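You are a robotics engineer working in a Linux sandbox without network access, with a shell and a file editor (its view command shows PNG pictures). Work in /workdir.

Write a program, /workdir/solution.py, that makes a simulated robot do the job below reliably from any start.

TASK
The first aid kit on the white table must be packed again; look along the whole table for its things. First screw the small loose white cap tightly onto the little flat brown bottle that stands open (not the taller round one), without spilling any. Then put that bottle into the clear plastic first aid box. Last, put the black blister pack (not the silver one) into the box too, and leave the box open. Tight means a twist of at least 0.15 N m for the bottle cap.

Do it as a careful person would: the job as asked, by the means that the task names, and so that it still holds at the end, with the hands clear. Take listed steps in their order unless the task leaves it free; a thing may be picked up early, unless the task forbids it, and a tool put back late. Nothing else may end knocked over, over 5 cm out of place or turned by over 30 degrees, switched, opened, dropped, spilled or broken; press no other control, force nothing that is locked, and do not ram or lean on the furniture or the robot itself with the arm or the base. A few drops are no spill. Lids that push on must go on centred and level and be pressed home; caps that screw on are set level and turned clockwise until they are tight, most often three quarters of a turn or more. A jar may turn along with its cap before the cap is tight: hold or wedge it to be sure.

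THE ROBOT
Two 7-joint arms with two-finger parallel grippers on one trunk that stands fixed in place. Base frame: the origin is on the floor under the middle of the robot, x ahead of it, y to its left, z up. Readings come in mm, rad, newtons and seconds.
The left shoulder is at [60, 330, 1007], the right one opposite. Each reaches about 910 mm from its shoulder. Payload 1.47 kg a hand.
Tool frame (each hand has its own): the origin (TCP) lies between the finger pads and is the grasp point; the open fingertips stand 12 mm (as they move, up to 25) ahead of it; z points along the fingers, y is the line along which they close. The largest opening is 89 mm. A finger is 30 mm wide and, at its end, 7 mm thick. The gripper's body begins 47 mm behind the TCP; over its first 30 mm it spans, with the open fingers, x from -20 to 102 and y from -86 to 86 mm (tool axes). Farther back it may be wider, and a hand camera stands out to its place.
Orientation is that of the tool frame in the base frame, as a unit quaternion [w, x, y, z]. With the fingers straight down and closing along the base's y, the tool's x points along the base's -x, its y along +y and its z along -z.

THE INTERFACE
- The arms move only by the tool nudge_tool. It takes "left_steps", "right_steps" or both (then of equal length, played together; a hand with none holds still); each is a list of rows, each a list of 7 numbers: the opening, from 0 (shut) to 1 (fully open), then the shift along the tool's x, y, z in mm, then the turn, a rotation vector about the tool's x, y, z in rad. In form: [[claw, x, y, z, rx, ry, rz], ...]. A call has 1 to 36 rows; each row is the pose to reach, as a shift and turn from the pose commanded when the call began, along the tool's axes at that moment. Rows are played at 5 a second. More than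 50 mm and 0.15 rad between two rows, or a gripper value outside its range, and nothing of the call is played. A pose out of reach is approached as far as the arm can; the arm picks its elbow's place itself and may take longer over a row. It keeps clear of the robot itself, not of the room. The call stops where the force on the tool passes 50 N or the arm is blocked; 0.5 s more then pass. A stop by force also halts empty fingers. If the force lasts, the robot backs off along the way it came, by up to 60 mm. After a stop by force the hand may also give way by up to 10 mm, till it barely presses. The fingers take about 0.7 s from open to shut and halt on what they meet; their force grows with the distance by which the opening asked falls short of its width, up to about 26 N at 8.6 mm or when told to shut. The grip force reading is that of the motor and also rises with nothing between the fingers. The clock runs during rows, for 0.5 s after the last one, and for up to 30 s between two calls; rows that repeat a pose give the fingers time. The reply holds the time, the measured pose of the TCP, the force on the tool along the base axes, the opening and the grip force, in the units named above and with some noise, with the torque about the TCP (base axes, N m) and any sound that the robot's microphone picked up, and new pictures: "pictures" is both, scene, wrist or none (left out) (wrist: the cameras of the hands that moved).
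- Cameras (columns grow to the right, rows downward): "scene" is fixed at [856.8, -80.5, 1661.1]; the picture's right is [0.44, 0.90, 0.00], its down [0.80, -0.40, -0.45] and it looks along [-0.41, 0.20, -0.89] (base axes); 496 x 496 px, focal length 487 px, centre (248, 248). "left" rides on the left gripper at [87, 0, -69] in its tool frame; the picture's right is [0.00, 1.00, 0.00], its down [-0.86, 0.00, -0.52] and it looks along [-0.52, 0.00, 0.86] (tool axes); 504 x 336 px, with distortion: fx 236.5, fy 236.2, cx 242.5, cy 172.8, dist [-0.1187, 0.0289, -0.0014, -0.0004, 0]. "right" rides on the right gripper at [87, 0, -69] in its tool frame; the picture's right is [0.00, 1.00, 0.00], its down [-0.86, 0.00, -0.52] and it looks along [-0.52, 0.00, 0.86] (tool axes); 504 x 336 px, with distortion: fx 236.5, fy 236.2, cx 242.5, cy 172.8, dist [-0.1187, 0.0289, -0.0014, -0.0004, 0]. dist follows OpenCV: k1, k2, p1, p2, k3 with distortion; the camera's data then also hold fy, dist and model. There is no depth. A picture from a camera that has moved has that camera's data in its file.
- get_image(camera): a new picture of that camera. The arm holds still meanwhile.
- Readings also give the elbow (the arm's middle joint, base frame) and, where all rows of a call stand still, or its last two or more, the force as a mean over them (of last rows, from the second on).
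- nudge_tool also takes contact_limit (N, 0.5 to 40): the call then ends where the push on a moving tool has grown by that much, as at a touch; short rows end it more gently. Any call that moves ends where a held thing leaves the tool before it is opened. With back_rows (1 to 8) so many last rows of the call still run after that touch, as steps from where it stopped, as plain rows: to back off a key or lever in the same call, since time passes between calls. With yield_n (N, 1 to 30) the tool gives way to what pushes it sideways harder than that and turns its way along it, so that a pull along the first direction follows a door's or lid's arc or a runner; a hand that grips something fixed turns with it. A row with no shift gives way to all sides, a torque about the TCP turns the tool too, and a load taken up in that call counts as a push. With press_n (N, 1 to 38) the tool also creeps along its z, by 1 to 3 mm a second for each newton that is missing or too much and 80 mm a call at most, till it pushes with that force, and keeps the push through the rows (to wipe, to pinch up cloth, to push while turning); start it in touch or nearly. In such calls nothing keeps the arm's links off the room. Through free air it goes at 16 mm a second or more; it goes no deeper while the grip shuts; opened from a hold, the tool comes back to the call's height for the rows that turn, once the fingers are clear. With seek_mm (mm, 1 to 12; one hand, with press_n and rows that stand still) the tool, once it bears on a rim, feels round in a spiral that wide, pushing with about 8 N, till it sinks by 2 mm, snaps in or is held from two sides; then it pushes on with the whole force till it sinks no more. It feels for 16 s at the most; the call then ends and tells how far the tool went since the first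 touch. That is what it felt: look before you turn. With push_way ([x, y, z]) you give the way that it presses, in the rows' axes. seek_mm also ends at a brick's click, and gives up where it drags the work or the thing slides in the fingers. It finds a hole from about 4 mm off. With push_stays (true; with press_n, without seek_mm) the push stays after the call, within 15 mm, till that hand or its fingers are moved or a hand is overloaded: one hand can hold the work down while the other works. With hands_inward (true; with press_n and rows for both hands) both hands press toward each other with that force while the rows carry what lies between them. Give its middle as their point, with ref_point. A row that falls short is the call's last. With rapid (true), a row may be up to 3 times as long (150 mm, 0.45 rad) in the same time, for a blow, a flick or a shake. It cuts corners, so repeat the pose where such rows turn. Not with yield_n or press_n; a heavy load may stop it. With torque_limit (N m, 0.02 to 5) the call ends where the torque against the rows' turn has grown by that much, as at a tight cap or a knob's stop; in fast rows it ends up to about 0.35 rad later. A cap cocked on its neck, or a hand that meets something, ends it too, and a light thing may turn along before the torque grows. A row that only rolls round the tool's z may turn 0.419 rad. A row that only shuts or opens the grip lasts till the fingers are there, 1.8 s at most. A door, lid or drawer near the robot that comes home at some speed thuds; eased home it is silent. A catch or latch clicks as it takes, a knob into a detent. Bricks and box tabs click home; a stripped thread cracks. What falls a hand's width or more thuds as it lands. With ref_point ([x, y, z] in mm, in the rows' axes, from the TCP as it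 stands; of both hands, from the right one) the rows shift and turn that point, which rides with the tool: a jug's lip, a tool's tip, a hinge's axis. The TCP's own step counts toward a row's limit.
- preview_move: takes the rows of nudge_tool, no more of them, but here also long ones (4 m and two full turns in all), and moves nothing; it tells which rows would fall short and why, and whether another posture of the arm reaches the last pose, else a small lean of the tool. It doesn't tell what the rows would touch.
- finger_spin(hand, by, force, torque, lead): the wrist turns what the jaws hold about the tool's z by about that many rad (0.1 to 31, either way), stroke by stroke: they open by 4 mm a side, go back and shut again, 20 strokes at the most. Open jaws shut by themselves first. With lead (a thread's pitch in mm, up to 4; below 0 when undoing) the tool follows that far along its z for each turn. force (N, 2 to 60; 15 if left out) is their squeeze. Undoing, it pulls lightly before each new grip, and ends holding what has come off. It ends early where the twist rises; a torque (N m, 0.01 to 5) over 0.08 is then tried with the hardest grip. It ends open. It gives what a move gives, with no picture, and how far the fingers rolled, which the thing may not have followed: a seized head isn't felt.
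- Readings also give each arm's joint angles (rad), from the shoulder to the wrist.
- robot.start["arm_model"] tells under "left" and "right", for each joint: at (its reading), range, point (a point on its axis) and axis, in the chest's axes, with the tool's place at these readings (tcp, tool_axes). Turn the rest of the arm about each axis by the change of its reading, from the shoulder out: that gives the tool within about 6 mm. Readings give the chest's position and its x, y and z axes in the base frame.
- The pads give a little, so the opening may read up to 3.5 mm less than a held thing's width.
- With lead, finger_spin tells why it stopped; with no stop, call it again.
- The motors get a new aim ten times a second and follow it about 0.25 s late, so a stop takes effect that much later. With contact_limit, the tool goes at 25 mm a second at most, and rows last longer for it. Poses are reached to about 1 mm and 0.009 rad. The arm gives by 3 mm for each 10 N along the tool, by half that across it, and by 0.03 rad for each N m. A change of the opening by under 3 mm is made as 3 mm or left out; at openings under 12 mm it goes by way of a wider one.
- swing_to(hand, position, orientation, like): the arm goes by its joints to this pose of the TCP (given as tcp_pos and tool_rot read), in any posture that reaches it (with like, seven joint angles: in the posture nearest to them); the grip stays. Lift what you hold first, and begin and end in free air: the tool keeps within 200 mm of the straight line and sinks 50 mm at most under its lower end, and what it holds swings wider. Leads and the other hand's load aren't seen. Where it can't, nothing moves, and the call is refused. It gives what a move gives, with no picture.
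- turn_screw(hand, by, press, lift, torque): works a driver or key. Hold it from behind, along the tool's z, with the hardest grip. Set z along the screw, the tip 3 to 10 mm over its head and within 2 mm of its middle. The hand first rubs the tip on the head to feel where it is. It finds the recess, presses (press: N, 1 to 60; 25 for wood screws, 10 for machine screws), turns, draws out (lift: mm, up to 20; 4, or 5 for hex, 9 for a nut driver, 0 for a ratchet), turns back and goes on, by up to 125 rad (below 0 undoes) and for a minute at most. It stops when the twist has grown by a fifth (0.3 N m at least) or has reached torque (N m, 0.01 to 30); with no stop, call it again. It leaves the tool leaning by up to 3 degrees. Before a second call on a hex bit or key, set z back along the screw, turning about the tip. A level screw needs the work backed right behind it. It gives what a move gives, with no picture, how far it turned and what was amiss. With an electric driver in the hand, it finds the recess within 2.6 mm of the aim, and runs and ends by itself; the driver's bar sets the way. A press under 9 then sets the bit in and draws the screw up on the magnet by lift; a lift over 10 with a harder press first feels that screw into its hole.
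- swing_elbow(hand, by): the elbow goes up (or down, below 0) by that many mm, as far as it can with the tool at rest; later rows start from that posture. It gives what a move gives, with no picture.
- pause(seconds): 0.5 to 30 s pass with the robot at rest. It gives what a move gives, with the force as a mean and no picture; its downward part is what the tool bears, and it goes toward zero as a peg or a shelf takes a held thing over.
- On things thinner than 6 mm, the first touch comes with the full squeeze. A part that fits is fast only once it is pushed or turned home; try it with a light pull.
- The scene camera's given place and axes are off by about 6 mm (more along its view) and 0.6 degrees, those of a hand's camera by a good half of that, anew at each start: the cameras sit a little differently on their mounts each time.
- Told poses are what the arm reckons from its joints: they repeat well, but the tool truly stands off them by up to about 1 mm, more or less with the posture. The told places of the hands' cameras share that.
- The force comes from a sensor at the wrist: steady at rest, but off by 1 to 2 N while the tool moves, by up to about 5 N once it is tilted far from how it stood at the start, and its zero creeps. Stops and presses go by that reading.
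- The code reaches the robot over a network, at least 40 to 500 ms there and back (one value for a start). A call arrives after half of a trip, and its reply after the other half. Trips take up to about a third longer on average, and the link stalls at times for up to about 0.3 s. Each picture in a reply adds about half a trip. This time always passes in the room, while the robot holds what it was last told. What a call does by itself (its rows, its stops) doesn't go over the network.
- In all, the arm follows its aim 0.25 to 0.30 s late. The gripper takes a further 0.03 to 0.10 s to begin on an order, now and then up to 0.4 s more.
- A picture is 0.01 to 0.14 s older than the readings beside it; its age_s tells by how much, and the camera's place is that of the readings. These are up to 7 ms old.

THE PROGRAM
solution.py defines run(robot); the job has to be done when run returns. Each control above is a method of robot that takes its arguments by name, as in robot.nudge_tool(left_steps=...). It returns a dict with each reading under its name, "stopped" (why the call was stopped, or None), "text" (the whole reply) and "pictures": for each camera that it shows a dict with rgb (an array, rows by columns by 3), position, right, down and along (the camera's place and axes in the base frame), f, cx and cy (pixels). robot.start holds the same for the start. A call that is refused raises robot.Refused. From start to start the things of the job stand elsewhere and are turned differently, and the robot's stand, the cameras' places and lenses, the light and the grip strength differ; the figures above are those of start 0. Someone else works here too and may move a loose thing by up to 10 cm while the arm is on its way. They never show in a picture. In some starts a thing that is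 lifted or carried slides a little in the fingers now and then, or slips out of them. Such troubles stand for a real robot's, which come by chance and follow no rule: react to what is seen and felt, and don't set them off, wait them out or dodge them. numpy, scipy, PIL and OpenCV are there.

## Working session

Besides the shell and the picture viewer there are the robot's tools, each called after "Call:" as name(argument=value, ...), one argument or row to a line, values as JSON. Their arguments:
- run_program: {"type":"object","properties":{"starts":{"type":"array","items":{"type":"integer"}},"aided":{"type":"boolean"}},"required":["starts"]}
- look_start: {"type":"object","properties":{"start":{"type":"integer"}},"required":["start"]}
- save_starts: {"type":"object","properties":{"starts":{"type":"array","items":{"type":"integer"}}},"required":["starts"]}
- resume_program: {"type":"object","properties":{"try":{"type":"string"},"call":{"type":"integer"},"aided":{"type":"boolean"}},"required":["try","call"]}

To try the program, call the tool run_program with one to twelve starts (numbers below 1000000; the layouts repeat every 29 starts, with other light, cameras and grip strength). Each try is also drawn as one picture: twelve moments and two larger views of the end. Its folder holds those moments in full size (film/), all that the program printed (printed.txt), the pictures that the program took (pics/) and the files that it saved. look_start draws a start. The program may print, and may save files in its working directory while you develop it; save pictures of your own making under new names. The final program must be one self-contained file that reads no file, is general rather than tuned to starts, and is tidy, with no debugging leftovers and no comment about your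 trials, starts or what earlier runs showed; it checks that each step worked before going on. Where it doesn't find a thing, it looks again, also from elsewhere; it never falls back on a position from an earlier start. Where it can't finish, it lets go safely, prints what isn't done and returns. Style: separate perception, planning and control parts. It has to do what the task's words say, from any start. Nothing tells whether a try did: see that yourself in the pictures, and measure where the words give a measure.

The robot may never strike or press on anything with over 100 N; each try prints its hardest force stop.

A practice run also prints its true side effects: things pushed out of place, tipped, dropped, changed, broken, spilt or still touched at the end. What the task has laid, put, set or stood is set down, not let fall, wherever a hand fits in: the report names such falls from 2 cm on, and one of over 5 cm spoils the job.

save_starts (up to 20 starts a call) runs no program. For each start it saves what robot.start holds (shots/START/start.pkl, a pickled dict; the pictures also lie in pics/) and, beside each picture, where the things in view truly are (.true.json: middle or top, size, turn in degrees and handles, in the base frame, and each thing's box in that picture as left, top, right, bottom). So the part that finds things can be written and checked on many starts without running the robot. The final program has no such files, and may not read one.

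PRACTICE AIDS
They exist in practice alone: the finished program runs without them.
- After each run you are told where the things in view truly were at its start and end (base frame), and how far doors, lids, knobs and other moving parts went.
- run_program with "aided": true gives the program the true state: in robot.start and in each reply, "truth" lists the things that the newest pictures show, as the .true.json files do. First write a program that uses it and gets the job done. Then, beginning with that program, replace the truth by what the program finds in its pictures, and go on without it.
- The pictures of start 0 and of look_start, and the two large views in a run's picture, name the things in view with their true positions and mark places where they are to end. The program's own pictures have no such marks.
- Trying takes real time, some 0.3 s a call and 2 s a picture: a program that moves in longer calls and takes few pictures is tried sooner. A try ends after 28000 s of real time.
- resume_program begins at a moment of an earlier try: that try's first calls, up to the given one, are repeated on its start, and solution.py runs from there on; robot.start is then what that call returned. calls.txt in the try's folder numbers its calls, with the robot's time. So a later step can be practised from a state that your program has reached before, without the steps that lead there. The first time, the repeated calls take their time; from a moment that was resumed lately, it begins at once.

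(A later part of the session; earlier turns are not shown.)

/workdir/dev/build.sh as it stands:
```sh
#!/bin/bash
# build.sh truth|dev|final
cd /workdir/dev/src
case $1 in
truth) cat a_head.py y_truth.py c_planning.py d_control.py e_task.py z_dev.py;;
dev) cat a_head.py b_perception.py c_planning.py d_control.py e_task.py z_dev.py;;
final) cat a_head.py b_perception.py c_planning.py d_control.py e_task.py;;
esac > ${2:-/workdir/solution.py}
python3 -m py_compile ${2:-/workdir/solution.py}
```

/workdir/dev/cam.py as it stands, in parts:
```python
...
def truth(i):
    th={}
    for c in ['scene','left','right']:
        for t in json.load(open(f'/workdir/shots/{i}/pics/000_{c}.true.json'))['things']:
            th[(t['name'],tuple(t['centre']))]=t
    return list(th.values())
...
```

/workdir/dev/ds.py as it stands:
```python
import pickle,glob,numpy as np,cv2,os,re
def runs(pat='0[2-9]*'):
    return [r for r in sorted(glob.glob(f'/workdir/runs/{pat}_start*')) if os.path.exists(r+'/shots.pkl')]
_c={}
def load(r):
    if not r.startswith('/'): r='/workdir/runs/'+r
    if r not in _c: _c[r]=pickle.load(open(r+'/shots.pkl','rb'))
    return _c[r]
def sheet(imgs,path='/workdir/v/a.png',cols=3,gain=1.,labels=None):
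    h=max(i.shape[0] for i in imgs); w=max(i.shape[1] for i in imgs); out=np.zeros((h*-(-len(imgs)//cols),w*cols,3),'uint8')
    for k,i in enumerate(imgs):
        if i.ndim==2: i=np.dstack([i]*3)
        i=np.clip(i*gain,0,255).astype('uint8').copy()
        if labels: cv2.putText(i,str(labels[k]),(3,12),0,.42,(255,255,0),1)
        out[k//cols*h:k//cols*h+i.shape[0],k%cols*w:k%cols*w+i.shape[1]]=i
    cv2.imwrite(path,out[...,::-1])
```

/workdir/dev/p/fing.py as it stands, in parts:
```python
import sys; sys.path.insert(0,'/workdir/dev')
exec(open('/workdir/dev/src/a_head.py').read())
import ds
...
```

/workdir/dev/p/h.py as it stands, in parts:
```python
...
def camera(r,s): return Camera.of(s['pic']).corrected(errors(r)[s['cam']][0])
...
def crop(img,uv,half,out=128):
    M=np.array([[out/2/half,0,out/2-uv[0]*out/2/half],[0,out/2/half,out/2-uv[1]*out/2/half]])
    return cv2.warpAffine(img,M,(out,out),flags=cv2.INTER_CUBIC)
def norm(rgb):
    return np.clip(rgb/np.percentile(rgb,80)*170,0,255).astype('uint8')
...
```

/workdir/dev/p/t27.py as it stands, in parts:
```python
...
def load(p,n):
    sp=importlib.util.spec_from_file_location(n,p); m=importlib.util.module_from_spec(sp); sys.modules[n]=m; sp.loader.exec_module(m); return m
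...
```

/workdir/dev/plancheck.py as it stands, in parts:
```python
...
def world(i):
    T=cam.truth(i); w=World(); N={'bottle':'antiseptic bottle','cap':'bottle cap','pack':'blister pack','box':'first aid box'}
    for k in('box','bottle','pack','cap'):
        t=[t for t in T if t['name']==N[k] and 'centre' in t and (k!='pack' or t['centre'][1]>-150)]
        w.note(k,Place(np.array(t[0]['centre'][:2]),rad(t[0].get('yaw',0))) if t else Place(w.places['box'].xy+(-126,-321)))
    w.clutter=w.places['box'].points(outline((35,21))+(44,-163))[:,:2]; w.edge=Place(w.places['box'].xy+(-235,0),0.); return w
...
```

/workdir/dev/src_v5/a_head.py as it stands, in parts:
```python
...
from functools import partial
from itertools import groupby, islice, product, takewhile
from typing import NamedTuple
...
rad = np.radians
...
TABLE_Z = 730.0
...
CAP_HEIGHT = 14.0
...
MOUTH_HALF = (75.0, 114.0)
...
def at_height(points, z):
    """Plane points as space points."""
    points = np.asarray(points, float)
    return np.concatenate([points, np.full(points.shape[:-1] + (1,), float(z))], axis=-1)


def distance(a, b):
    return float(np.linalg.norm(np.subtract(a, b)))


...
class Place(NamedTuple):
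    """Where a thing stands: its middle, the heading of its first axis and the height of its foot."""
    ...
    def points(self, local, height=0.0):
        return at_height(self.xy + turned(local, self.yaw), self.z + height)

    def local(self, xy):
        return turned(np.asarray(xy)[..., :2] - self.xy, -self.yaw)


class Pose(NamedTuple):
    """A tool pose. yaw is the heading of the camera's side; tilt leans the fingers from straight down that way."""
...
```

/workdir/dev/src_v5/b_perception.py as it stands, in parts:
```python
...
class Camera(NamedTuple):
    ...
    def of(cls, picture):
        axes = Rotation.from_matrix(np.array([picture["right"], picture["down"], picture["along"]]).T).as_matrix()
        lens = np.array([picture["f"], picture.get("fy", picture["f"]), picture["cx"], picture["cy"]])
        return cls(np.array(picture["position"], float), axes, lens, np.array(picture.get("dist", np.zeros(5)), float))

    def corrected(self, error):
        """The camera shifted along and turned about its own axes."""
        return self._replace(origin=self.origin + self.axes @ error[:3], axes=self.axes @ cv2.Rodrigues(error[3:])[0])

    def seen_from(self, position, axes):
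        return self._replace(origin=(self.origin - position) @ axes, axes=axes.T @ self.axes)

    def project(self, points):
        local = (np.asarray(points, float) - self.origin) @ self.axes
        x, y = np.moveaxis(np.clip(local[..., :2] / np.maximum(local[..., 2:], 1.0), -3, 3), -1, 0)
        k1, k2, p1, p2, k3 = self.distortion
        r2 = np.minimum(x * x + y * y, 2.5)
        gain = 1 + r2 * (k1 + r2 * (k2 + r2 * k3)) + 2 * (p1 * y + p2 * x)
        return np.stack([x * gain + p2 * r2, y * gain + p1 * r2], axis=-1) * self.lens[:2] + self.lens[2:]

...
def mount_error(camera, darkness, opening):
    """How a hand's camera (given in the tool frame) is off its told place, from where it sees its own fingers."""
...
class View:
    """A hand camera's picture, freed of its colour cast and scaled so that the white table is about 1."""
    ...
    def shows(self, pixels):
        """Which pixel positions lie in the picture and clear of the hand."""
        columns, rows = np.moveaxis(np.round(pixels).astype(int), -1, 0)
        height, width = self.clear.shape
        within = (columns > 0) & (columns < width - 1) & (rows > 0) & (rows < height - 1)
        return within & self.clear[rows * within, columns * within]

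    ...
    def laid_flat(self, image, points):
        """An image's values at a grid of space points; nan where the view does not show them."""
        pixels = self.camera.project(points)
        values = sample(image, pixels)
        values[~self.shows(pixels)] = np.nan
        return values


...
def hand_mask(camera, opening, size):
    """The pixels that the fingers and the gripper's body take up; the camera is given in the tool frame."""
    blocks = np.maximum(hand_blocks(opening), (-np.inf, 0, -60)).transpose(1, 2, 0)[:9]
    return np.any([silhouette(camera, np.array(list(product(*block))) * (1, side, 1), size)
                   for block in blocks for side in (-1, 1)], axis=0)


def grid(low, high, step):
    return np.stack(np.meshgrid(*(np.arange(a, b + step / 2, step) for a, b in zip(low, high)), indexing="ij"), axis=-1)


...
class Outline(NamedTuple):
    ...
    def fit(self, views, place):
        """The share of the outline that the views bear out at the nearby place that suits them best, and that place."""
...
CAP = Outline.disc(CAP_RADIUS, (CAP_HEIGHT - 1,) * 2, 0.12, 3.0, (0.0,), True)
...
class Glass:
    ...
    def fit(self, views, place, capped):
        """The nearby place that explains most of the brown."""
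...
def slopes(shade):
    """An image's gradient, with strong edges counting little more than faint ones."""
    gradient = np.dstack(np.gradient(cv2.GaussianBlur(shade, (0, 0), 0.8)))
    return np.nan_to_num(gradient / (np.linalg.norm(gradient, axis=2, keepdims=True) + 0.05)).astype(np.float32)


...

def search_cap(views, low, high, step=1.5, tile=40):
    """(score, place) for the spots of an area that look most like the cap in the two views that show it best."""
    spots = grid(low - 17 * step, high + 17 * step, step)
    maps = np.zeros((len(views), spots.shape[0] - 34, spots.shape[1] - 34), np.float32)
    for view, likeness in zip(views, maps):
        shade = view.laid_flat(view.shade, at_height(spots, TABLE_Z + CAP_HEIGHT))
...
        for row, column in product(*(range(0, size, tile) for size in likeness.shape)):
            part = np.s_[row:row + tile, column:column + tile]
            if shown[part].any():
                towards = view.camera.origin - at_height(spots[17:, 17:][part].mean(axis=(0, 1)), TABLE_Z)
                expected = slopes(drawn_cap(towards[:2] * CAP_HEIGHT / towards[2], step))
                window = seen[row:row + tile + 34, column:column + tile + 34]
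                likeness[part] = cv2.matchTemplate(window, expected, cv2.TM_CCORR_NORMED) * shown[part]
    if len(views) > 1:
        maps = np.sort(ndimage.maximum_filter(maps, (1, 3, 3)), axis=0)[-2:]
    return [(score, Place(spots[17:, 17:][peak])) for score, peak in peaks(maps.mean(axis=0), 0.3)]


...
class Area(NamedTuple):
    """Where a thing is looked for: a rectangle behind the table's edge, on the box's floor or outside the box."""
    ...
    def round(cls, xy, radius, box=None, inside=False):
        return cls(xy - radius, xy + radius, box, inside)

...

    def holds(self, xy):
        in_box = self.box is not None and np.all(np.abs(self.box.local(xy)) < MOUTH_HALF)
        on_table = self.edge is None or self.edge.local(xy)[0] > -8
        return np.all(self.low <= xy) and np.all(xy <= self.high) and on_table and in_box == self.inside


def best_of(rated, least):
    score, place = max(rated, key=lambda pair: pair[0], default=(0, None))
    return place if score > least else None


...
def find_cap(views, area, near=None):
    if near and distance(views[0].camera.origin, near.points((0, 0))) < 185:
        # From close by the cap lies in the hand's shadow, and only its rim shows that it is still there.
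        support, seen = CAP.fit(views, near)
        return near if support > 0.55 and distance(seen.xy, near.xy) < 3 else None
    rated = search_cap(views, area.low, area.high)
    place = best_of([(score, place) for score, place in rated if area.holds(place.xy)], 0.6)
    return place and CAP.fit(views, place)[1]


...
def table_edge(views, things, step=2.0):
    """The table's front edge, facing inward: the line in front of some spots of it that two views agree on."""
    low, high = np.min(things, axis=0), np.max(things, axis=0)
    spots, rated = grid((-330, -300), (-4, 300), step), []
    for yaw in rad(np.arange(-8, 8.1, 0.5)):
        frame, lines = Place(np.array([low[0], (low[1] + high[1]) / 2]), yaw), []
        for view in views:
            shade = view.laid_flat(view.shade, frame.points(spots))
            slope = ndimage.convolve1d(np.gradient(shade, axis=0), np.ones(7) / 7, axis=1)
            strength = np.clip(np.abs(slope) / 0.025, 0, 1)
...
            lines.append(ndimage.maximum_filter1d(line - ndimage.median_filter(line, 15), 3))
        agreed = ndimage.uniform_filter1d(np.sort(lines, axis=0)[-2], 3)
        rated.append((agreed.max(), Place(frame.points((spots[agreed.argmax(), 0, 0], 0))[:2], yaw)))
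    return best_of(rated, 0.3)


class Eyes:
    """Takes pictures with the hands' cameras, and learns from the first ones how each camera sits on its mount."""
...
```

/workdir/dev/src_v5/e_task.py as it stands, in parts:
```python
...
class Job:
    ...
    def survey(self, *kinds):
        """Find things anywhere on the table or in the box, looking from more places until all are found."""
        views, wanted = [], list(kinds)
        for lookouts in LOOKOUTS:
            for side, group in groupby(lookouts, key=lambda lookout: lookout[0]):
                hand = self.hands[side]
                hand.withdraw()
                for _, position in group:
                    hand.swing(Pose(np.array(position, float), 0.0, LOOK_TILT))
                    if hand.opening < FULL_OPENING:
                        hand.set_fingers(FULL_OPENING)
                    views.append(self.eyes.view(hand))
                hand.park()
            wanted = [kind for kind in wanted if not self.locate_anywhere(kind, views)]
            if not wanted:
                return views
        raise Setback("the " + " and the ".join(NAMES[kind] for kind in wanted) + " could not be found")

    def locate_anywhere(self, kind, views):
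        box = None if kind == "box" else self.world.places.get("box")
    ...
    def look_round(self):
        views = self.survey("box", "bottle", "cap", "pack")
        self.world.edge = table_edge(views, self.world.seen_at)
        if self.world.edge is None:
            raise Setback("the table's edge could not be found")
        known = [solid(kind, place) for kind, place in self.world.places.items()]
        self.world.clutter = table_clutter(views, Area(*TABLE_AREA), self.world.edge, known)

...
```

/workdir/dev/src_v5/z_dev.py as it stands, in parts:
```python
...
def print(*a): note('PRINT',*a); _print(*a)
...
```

View /workdir/v/a.png

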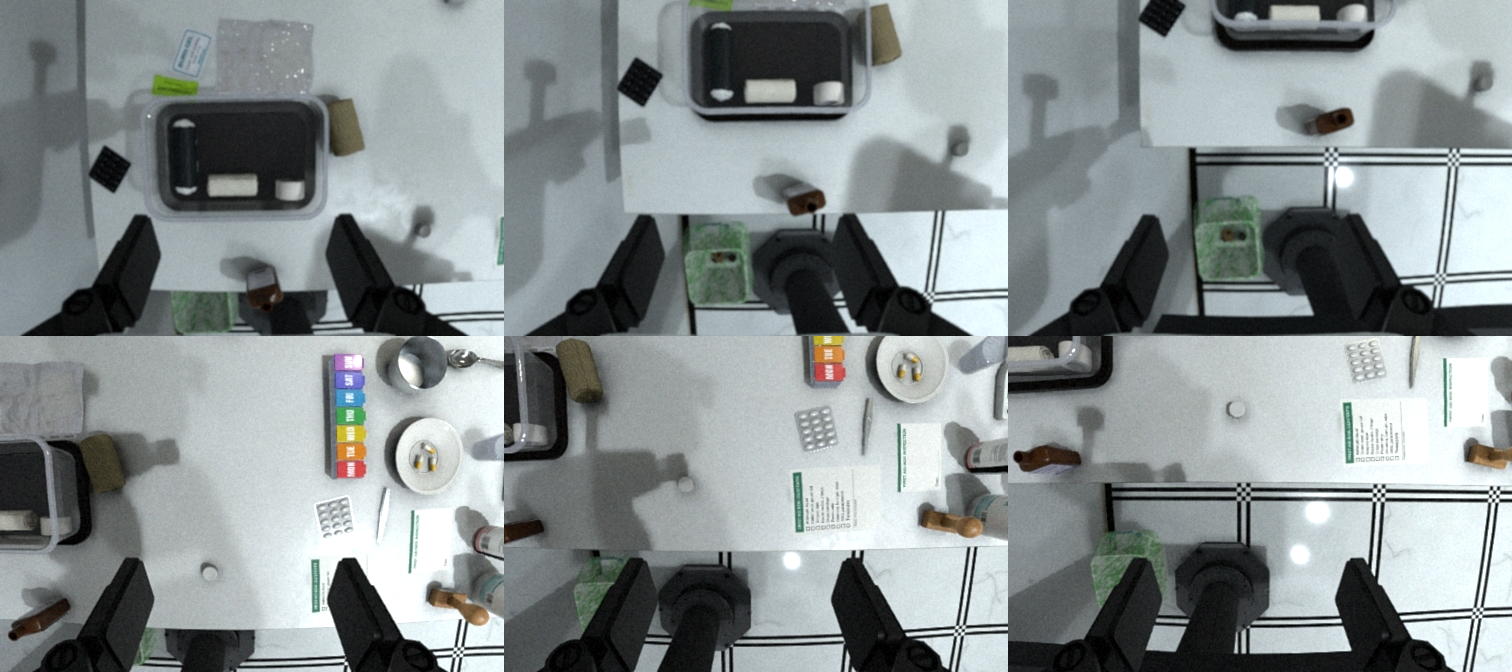

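```bash
cd /workdir/dev; cat > p/t29.py <<'E'
exec(open('/workdir/dev/p/h.py').read())
from itertools import combinations
import pickle
def scores(views, things, step=2.0):
    low, high = np.min(things, axis=0), np.max(things, axis=0)
    spots=grid((-330, -300), (-4, 300), step); out=[]
    for yaw in rad(np.arange(-8, 8.1, 0.5)):
        frame, lines = Place(np.array([low[0], (low[1] + high[1]) / 2]), yaw), []
        for view in views:
            shade = view.laid_flat(view.shade, frame.points(spots))
            slope = ndimage.convolve1d(np.gradient(shade, axis=0), np.ones(7) / 7, axis=1)
            strength = np.clip(np.abs(slope) / 0.025, 0, 1)
            line = np.nansum(strength, axis=1) / np.maximum(np.isfinite(strength).sum(axis=1), 200 / step)
            lines.append(ndimage.maximum_filter1d(line - ndimage.median_filter(line, 15), 3))
        out.append(lines)
    return np.array(out), spots[:,0,0]+low[0]
res={}
for r in ds.runs('0[23]*'):
    d=ds.load(r); S=[s for s in d['shots'] if 'survey' in s['tag'] and s['cam']!='scene' and 'look_round' in s['tag']][:6]
    if len(S)<6: del ds._c[r]; continue
    import cam
    T=cam.truth(int(r.split('start')[1])%29); g=lambda n:np.array([t for t in T if t['name']==n and 'centre' in t and t['centre'][1]>-260][0]['centre'][:2])
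    box=g('first aid box'); things=[box+(-85,124),box+(85,-124),g('antiseptic bottle'),box+(-126,-321),g('blister pack')]
    V=[view(r,s) for s in S]; L,x=scores(V,things); res[r]=(L,x,box[0]-232,np.array([v.camera.origin for v in V])); del ds._c[r]
pickle.dump(res,open('/tmp/edge.pkl','wb')); print(len(res))
E
python3 p/t29.py; cat > p/t30.py <<'E'
import pickle,numpy as np
from scipy import ndimage
from itertools import combinations
res=pickle.load(open('/tmp/edge.pkl','rb'))
def old(L,O): return np.sort(L,1)[:,-2]
def pair(L,O): return np.max([np.minimum(L[:,i],L[:,j]) for i,j in combinations(range(len(O)),2) if abs(O[i,0]-O[j,0])>60],0)
def third(L,O): return np.sort(L,1)[:,-3]
def mean4(L,O): return np.sort(L,1)[:,-4:].mean(1)
def mean24(L,O): return np.sort(L,1)[:,-4:-1].mean(1)
for f in(old,pair,third,mean4,mean24):
    M=[]
    for r,(L,x,t,O) in res.items():
        a=ndimage.uniform_filter1d(f(L,O),3,axis=1); near=np.abs(x-t)<25; b=a.max(0)
        k=np.unravel_index(a[:,near].argmax(),a[:,near].shape)
        M.append((b[near].max(),b[~near].max(),x[~near][b[~near].argmax()],x[near][k[1]]-t,k[0]*.5-8,r[-12:]))
    A=np.array([m[:5] for m in M]); o=np.argsort(A[:,0]-A[:,1])
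    print(f.__name__,'true min %.2f false max %.2f'%(A[:,0].min(),A[:,1].max()),'dx',A[:,3].min(),A[:,3].max(),'yaw',A[:,4].min(),A[:,4].max(),[(M[i][5],*A[i,:3].round(2).tolist()) for i in o[:4]])
E
python3 p/t30.py
```

```text
49
old true min 0.41 false max 0.58 dx -1.0 3.0 yaw -1.0 0.5 [('037_start205', 0.52, 0.53, 206.0), ('/031_start18', 0.71, 0.58, 202.0), ('/035_start96', 0.56, 0.42, 205.0), ('/034_start38', 0.55, 0.41, 205.0)]
pair true min 0.40 false max 0.19 dx -3.0 4.0 yaw -1.0 0.5 [('/031_start12', 0.41, 0.15, 451.0), ('s/029_start2', 0.43, 0.14, 476.0), ('/032_start27', 0.44, 0.14, 538.0), ('037_start205', 0.46, 0.15, 474.0)]
third true min 0.36 false max 0.17 dx -2.0 3.0 yaw -0.5 0.5 [('/034_start67', 0.36, 0.08, 359.0), ('/031_start12', 0.4, 0.1, 451.0), ('/035_start67', 0.37, 0.06, 359.0), ('s/029_start2', 0.43, 0.12, 478.0)]
mean4 true min 0.32 false max 0.31 dx -3.0 3.0 yaw -0.5 0.5 [('/035_start67', 0.32, 0.2, 203.0), ('/034_start67', 0.36, 0.2, 203.0), ('037_start205', 0.49, 0.3, 206.0), ('/031_start12', 0.45, 0.16, 205.0)]
mean24 true min 0.26 false max 0.19 dx -1.0 3.0 yaw -0.5 0.5 [('/035_start67', 0.26, 0.08, 207.0), ('/034_start67', 0.28, 0.07, 205.0), ('037_start205', 0.44, 0.18, 206.0), ('/031_start12', 0.4, 0.12, 451.0)]
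```

```bash
cd /workdir/runs; awk '{printf "%s:%s%s ", $1,$2,($4=="get_image"?"P":($4=="swing_to"?"S":""))}' 036_start200/calls.txt; echo; grep -n "stow_bottle\|stow_pack/transfer/[cs]" 037_start200/log.txt | grep -v "pic" | sed 's/persist\///; s/ q\[.*//' | cut -c1-150 | sed -n 6,50p
```

```text
1:3.6S 2:7.5S 3:9.1S 4:9.3P 5:10.9S 6:11.1P 7:13.3S 8:13.5P 9:16.0S 10:17.8S 11:17.9P 12:19.6S 13:19.8P 14:21.4S 15:21.5P 16:23.4S 17:33.4S 18:34.9 19:35.1P 20:36.7 21:36.8P 22:42.5 23:44.0 24:45.5 25:46.6 26:51.3 27:52.7 28:54.1 29:56.2 30:57.7 31:60.8S 32:61.9 33:62.1P 34:64.8 35:65.0P 36:69.6 37:71.1 38:72.6 39:74.5S 40:76.0 41:76.2P 42:78.4 43:78.6P 44:81.0 45:82.4 46:83.9 47:86.2 48:88.3 49:88.5P 50:90.7 51:94.0 52:111.9 53:115.4 54:117.3 55:120.4 56:121.9 57:125.9 58:127.6 59:130.7 60:132.1 61:136.0 62:137.7 63:140.8 64:142.3 65:146.2 66:147.7 67:150.8 68:152.3 69:153.8 70:154.9 71:156.8 72:157.8 73:159.3 74:161.2 75:162.7 76:165.3S 77:166.8 78:168.1 79:169.6 80:170.6 81:173.3S 82:175.1S 83:176.4 84:176.5P 85:178.1 86:178.2P 87:183.8 88:185.9S 89:187.3 90:187.5P 91:189.2 92:189.3P 93:194.8 94:196.2 95:197.7 96:198.8 97:199.9 98:201.4 99:203.7 100:205.7 101:207.2 102:208.7 103:210.5S 104:212.2S 105:214.2 106:214.4P 107:216.2S 108:216.3P 109:217.8S 110:218.0P 111:219.6S 112:221.4S 113:223.3 114:223.5P 115:225.1S 116:225.3P 117:226.7S 118:226.8P 119:228.7S 120:234.0S 121:235.3 122:235.4P 123:236.8 124:237.0P 125:247.3 126:249.2S 127:250.8 128:251.0P 129:252.7 130:252.8P 131:258.4 132:259.9 133:261.3 134:263.2 135:265.5 136:267.4 137:268.6 138:270.1 139:272.2 140:274.4 141:276.9S 142:279.3S 143:281.6 144:281.7P 145:283.4S 146:283.5P 147:285.8S 148:285.9P 149:288.3S 150:290.0S 151:290.2P 152:291.8S 153:291.9P 154:293.3S 155:293.5P 156:295.3S 157:300.1S 158:301.3 159:301.5P 160:303.0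 161:303.2P 162:309.0 163:311.4S 164:313.6 165:313.8P 166:315.4 167:315.6P 168:321.1 169:322.5 170:324.0 171:325.1 172:326.4 173:328.7 174:332.2 175:336.1 176:340.4 177:341.9 178:344.0 179:345.7 180:347.3S 181:348.6 182:348.8P 183:350.3 184:350.5P 185:352.6 186:354.2S 187:356.2S 188:358.5 189:359.9 190:362.8 191:366.8 192:367.9 193:369.8 194:371.2 195:372.2S 196:373.7 197:373.9P 198:376.2 199:376.3P 200:379.3 201:383.7 202:386.0 203:386.2P 204:388.1 205:389.8S 206:391.1 207:391.2P 208:392.8 209:392.9P 210:396.1 211:397.5S 212:399.2 213:399.4P 214:401.7 215:401.8P 216:404.3 217:405.8 218:407.3 219:408.6 220:410.4 221:411.9 222:413.3 223:414.8 224:416.3 225:417.5S 226:419.9S 227:422.3 228:422.5P 229:424.3S 230:424.4P 231:426.6S 232:426.8P 233:429.2S 234:430.9S 235:431.1P 236:433.5S 237:433.6P 238:435.8S 239:435.9P 240:438.5S 241:443.3S 242:445.6 243:445.7P 244:448.0 245:448.2P 246:451.2 247:454.3 248:456.5 249:456.7P 250:459.2 251:460.7S 252:462.0 253:462.1P 254:463.7 255:463.8P 256:466.9 257:468.4S 258:470.8 259:471.0P 260:473.3 261:473.4P 262:475.9 263:477.4 264:478.9 265:480.1 266:481.8 267:484.1 268:488.6 269:492.7 270:497.1 271:498.8 272:501.3 273:502.8 274:504.4S 275:505.7 276:505.9P 277:507.4 278:507.6P 279:509.9 280:511.5S 
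106:90 177.1 l stow_bottle/transfer/reach/travel/move [541.6,-7.4,877.3] y-63 t0 F[0.0,0.2,0.5] Tz-0.01 w54.0/0.0
109:92 178.9 l stow_bottle/transfer/reach/move [539.0,-7.8,851.9] y-61 t0 F[-0.1,-0.2,0.2] Tz0.0 w54.0/0.1
112:94 184.7 l stow_bottle/transfer/close_on/grasp/move [540.0,-8.1,789.2] y-61 t0 F[0.0,0.4,0.5] Tz0.01 w54.0/0.0
113:95 186.2 l stow_bottle/transfer/close_on/grasp/set_fingers [540.2,-8.2,788.6] y-61 t0 F[0.1,0.2,0.5] Tz0.01 w36.0/0.1
114:96 187.6 l stow_bottle/transfer/close_on/grasp/set_fingers [538.8,-7.0,788.9] y-60 t0 F[0.2,0.0,0.5] Tz0.0 w28.1/18.4
115:97 188.7 l stow_bottle/transfer/carry/carry [539.7,-7.9,793.7] y-61 t0 F[-0.2,0.2,-0.3] Tz0.0 w28.1/18.3
116:98 189.8 l stow_bottle/transfer/carry/carry [541.2,-8.0,793.5] y-63 t0 F[0.1,0.5,-0.3] Tz0.01 w28.1/18.9
117:99 191.4 l stow_bottle/transfer/carry/carry [576.9,18.8,793.7] y-52 t-0 F[0.0,0.2,-0.5] Tz0.0 w28.1/18.4
118:100 194.5 l stow_bottle/transfer/carry/carry [575.7,19.2,889.9] y-51 t0 F[0.0,0.3,-0.3] Tz0.0 w28.1/18.2
119:101 198.0 l stow_bottle/transfer/carry/carry [724.6,136.9,889.6] y1 t0 F[0.5,-0.2,0.0] Tz0.0 w28.1/18.6
120:102 201.9 l stow_bottle/transfer/set_down [724.5,137.5,817.8] y0 t-0 F[0.2,0.6,0.0] Tz0.0 w28.1/18.2
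121:103 205.4 l stow_bottle/transfer/set_down [725.1,137.2,801.3] y0 t-0 F[0.3,0.5,1.1] Tz0.01 w28.1/18.5
122:104 206.9 l stow_bottle/transfer/set_down/set_fingers [724.8,136.9,801.2] y1 t-0 F[0.1,0.4,0.5] Tz0.0 w38.4/0.1
123:105 209.0 l stow_bottle/transfer/move [724.4,137.2,879.8] y1 t-0 F[0.2,0.4,0.4] Tz-0.01 w38.4/0.0
124:106 210.7 l stow_bottle/inspect_box/travel/withdraw/move [616.5,168.6,979.8] y1 t0 F[0.2,0.1,0.7] Tz-0.01 w38.4/0.0
125:107 212.3 l stow_bottle/inspect_box/travel/swing [615.9,251.3,979.6] y0 t25 F[0.1,0.0,0.5] Tz-0.01 w38.4/0.0
126:108 213.6 l stow_bottle/inspect_box/travel/move [615.5,250.6,899.5] y0 t25 F[0.2,0.4,0.3] Tz-0.03 w88.3/0.1
128:110 215.3 l stow_bottle/inspect_box/move [615.7,170.4,901.0] y0 t25 F[0.2,0.6,0.6] Tz-0.05 w88.3/0.0
170:143 269.6 l stow_pack/transfer/close_on/grasp/move [434.5,380.6,735.2] y-0 t0 F[0.1,0.4,0.5] Tz-0.01 w88.8/0.1
171:144 271.1 l stow_pack/transfer/close_on/grasp/set_fingers [433.6,380.4,733.9] y0 t-0 F[0.0,0.4,0.4] Tz0.0 w70.0/0.1
172:145 272.6 l stow_pack/transfer/close_on/grasp/set_fingers [434.1,380.3,734.7] y-0 t0 F[0.0,0.6,0.7] Tz0.0 w64.0/18.7
173:146 273.9 l stow_pack/transfer/carry/carry [433.8,380.1,755.4] y0 t-0 F[0.3,0.3,-0.2] Tz0.0 w64.0/19.1
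174:147 275.6 l stow_pack/transfer/carry/carry [489.4,379.6,755.4] y-0 t0 F[0.2,0.5,0.6] Tz0.0 w64.0/19.3
175:148 277.9 l stow_pack/transfer/carry/carry [488.9,379.8,859.7] y0 t0 F[-0.2,0.5,0.0] Tz-0.01 w64.0/19.1
176:149 282.4 l stow_pack/transfer/carry/carry [681.2,212.5,857.2] y1 t-0 F[0.2,0.4,0.6] Tz0.0 w64.0/18.3
177:150 286.4 l stow_pack/transfer/set_down [680.4,211.1,780.4] y0 t0 F[0.2,0.5,0.7] Tz0.0 w64.0/18.1
178:151 291.0 l stow_pack/transfer/set_down [680.6,211.4,756.4] y1 t0 F[0.2,0.4,0.7] Tz0.0 w64.0/18.5
179:152 292.7 l stow_pack/transfer/set_down/set_fingers [680.6,211.5,756.4] y1 t0 F[0.1,0.4,0.6] Tz-0.01 w73.6/0.0
```

View /workdir/runs/036_start200/film.png

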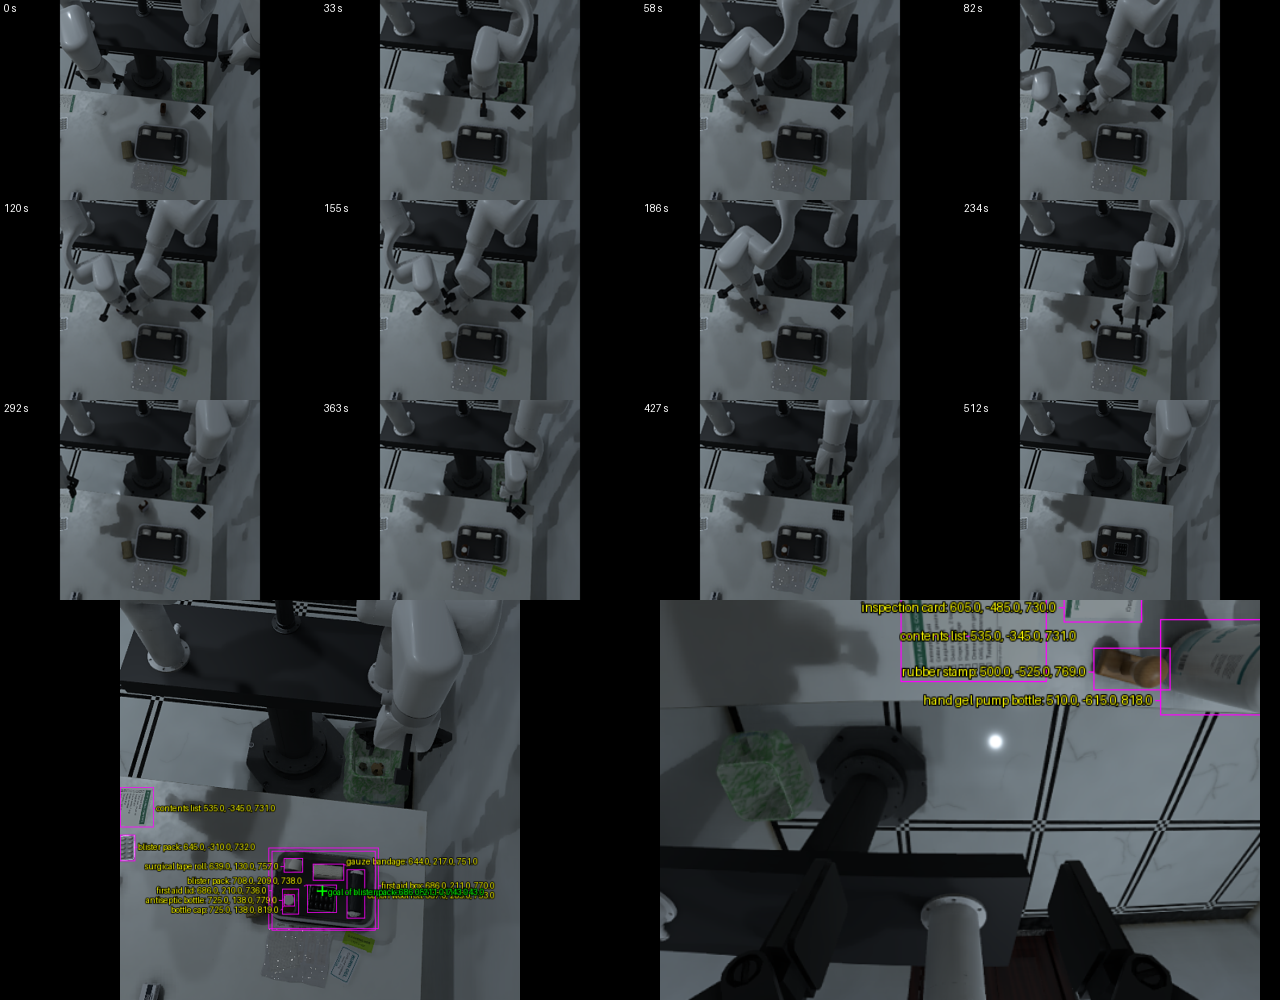

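```bash
cd /workdir/dev; cat > p/pics.py <<'E'
# loader for the pictures of runs of the final build
import json,glob
def pics(run):
    out=[]
    for f in sorted(glob.glob(f'/workdir/runs/{run}/pics/*.json')):
        if 'scene' in f or 'true' in f or '/000_' in f: continue
        p=json.load(open(f)); p['rgb']=cv2.imread(f[:-5]+'.png')[...,::-1].copy(); p['name']=f.split('/')[-1][:-5]; out.append(p)
    return out
_M=np.array([[0,1,0],[-0.857,0,-0.515],[-0.515,0,0.857]]).T
def views_of(run,widths={}):
    P=pics(run); E={}; V=[]; mount=Camera.of(P[0])
    tool={'left':None,'right':None}
    for side,pos in(('left',(700,200,1000)),('right',(700,-160,1000))):
        S=[p for p in P if side in p['name']][:3]; po=Pose(np.array(pos,float),0.,rad(25))
        m=Camera.of(S[0]).seen_from(po.position,po.axes); m=m._replace(origin=np.array([87.,0,-69]),axes=Rotation.from_matrix(_M).as_matrix())
        E[side]=(m,mount_error(m,-np.max([p['rgb'].mean(2) for p in S],0).astype('f'),88.8)[0])
    for p in P:
        m,e=E[p['name'][4:]]; v=View(p['rgb'],Camera.of(p).corrected(e),hand_mask(m.corrected(e),widths.get(p['name'],88.8),p['rgb'].shape[:2])); v.name=p['name']; v.rgb=p['rgb']; V.append(v)
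    return V
E
cat > p/t31.py <<'E'
exec(open('/workdir/dev/p/h.py').read()); exec(open('/workdir/dev/p/pics.py').read())
V=views_of('036_start205'); C=[];L=[]
for v in V[10:34]:
    c=np.array([511,-33,737.]); uv=v.camera.project(c[None])[0]
    if v.shows(uv[None])[0]:
        d=distance(v.camera.origin,c); s=search_cap([v],c[:2]-15,c[:2]+15)
        C.append(crop(norm(v.rgb),uv,236*35/d,160)); L.append(f"{v.name[:5]} d{d:.0f} {s[0][0] if s else 0:.2f}")
ds.sheet(C,cols=7,labels=L)
E
python3 p/t31.py
```

```text
(no output)
```

View /workdir/v/a.png

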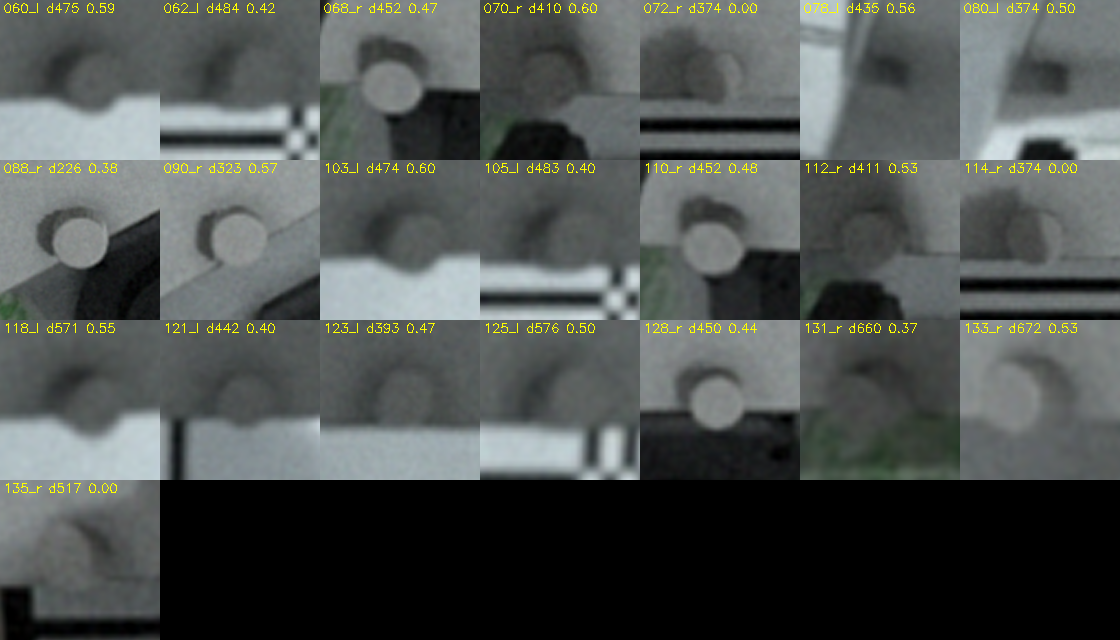

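```bash
cd /workdir/dev; cat > sub.py <<'E'
def sub(p,pairs):
    p='/workdir/dev/src/'+p; s=open(p).read()
    for a,b in pairs:
        assert s.count(a)==1,(p,a,s.count(a))
        s=s.replace(a,b)
    open(p,'w').write(s)
E
python3 - <<'E'
import sys; sys.path.insert(0,'/workdir/dev')
from sub import sub
sub('a_head.py',[('import groupby, islice','import combinations, groupby, islice')])
sub('b_perception.py',[
('''    """The table's front edge, facing inward: the line in front of some spots of it that two views agree on."""
    low, high = np.min(things, axis=0), np.max(things, axis=0)
''','''    """The table's front edge, facing inward: the line in front of some spots of it that two views agree on.

    The two views are taken from different distances, so that they disagree on lines at any other height.
    """
    pairs = [(a, b) for a, b in combinations(range(len(views)), 2)
             if abs(views[a].camera.origin[0] - views[b].camera.origin[0]) > 60]
    low, high = np.min(things, axis=0), np.max(things, axis=0)
'''),
('''np.sort(lines, axis=0)[-2], 3)''','''np.max([np.minimum(lines[a], lines[b]) for a, b in pairs], axis=0), 3)'''),
('''    return best_of(rated, 0.3)


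class Eyes''','''    return best_of(rated, 0.27)


class Eyes'''),
('''def search_cap(views, low, high, step=1.5, tile=40):
    """(score, place) for the spots of an area that look most like the cap in the two views that show it best."""
    spots = grid(low - 17 * step, high + 17 * step, step)
''','''def search_cap(views, area, step=1.5, tile=40):
    """(score, place) for the spots of an area that look most like the cap in the two views that show it best."""
    spots = grid(area.low - 17 * step, area.high + 17 * step, step)
'''),
('''        seen, shown = slopes(shade), ndimage.minimum_filter(np.isfinite(shade), 17)[17:-17, 17:-17]
''','''        shown, origin = ndimage.minimum_filter(np.isfinite(shade), 17)[17:-17, 17:-17], view.camera.origin
        behind = spots + (spots - origin[:2]) * CAP_HEIGHT / (origin[2] - TABLE_Z - CAP_HEIGHT)
        seen = slopes(shade) * area.on_table(behind, 5)[..., None]
'''),
('''towards = view.camera.origin - at_height(spots[17:, 17:]''','''towards = origin - at_height(spots[17:, 17:]'''),
('''    def holds(self, xy):
        in_box = self.box is not None and np.all(np.abs(self.box.local(xy)) < MOUTH_HALF)
        on_table = self.edge is None or self.edge.local(xy)[0] > -8
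        return np.all(self.low <= xy) and np.all(xy <= self.high) and on_table and in_box == self.inside
''','''    def on_table(self, xy, inset):
        return np.full(xy.shape[:-1], True) if self.edge is None else self.edge.local(xy)[..., 0] > inset

    def holds(self, xy):
        in_box = self.box is not None and np.all(np.abs(self.box.local(xy)) < MOUTH_HALF)
        return np.all(self.low <= xy) and np.all(xy <= self.high) and self.on_table(xy, -8) and in_box == self.inside
'''),
('''    rated = search_cap(views, area.low, area.high)
    place = best_of([(score, place) for score, place in rated if area.holds(place.xy)], 0.6)
''','''    place = best_of([(score, place) for score, place in search_cap(views, area) if area.holds(place.xy)], 0.6)
'''),
])
sub('e_task.py',[
('''            if not wanted:
                return views
''','''            if not wanted:
                if not self.edge_felt:
                    self.world.edge = table_edge(views, self.world.seen_at) or self.world.edge
                return views
'''),
('''        self.world.edge = table_edge(views, self.world.seen_at)
        if self.world.edge is None:''','''        if self.world.edge is None:'''),
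])
E
cat > p/t31.py <<'E'
exec(open('/workdir/dev/p/h.py').read()); exec(open('/workdir/dev/p/pics.py').read())
V=views_of('036_start205',{'088_right':48,'090_right':48}); N={v.name[:3]:k for k,v in enumerate(V)}; c=np.array([511,-33.])
ed=table_edge(V[:6],[(536,169),(610,-110),(716,421)]); print(ed)
f=lambda R:[(round(s,2),*(p.xy-c).round().tolist()) for s,p in R[:3]]
for a,n in(('058',6),('101',6),('101',14)):
    W=V[N[a]:N[a]+n]
    for e in(None,ed):
        A=Area(np.array([260.,-900]),np.array([1000,540.]),edge=e); p=find_cap(W,A); print(a,n,f([r for r in search_cap(W,A) if A.holds(r[1].xy)]),p and (p.xy-c).round(1))
for a in('088','090'):
    for e in(None,ed):
        A=Area(c-130,c+130,edge=e); W=[V[N[a]]]; p=find_cap(W,A); print(a,f(search_cap(W,A)),p and (p.xy-c).round(1),CAP.fit(W,Place(c)))
E
python3 p/t31.py
```

```text
Place(xy=array([502. , 155.5]), yaw=np.float64(0.0), z=730.0)
058 6 [(0.62, 2.0, 0.0), (0.56, 276.0, -440.0), (0.55, 122.0, -94.0)] [0.6 0.9]
058 6 [(0.71, 2.0, 2.0), (0.56, 276.0, -440.0), (0.55, 122.0, -94.0)] [0.6 0.9]
101 6 [(0.58, 2.0, 0.0), (0.56, 276.0, -440.0), (0.55, 124.0, -96.0)] None
101 6 [(0.71, 1.0, 0.0), (0.56, 276.0, -440.0), (0.55, 124.0, -96.0)] [0.3 0.8]
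101 14 [(0.58, 2.0, -2.0), (0.57, 126.0, -94.0), (0.56, 274.0, -440.0)] None
101 14 [(0.76, 2.0, 3.0), (0.57, 126.0, -94.0), (0.56, 274.0, -440.0)] [-0.1  0.8]
088 [(0.42, -67.0, -28.0), (0.41, -38.0, -28.0), (0.4, 26.0, 60.0)] None (np.float64(1.0), Place(xy=array([511.73638564, -33.64387946]), yaw=np.float64(0.0), z=730.0))
088 [(0.63, 2.0, 0.0), (0.42, 24.0, 60.0), (0.37, 72.0, 126.0)] [ 0.7 -0.6] (np.float64(1.0), Place(xy=array([511.73638564, -33.64387946]), yaw=np.float64(0.0), z=730.0))
090 [(0.55, 2.0, 0.0), (0.47, -109.0, -14.0), (0.39, -74.0, -16.0)] None (np.float64(1.0), Place(xy=array([513.00721819, -33.31571577]), yaw=np.float64(0.0), z=730.0))
090 [(0.63, 2.0, 0.0), (0.39, 54.0, 130.0)] [ 2.  -0.3] (np.float64(1.0), Place(xy=array([513.00721819, -33.31571577]), yaw=np.float64(0.0), z=730.0))
```

```bash
cd /workdir/dev; python3 - <<'E'
import sys; sys.path.insert(0,'/workdir/dev')
from sub import sub
sub('b_perception.py',[
('''    place = best_of([(score, place) for score, place in search_cap(views, area) if area.holds(place.xy)], 0.6)
''','''    place = best_of([(score + 0.1 * (near is not None and distance(place.xy, near.xy) < 10), place)
                     for score, place in search_cap(views, area) if area.holds(place.xy)], 0.6)
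''')])
E
./build.sh dev; cp -r src src_v6
```

```text
(no output)
```

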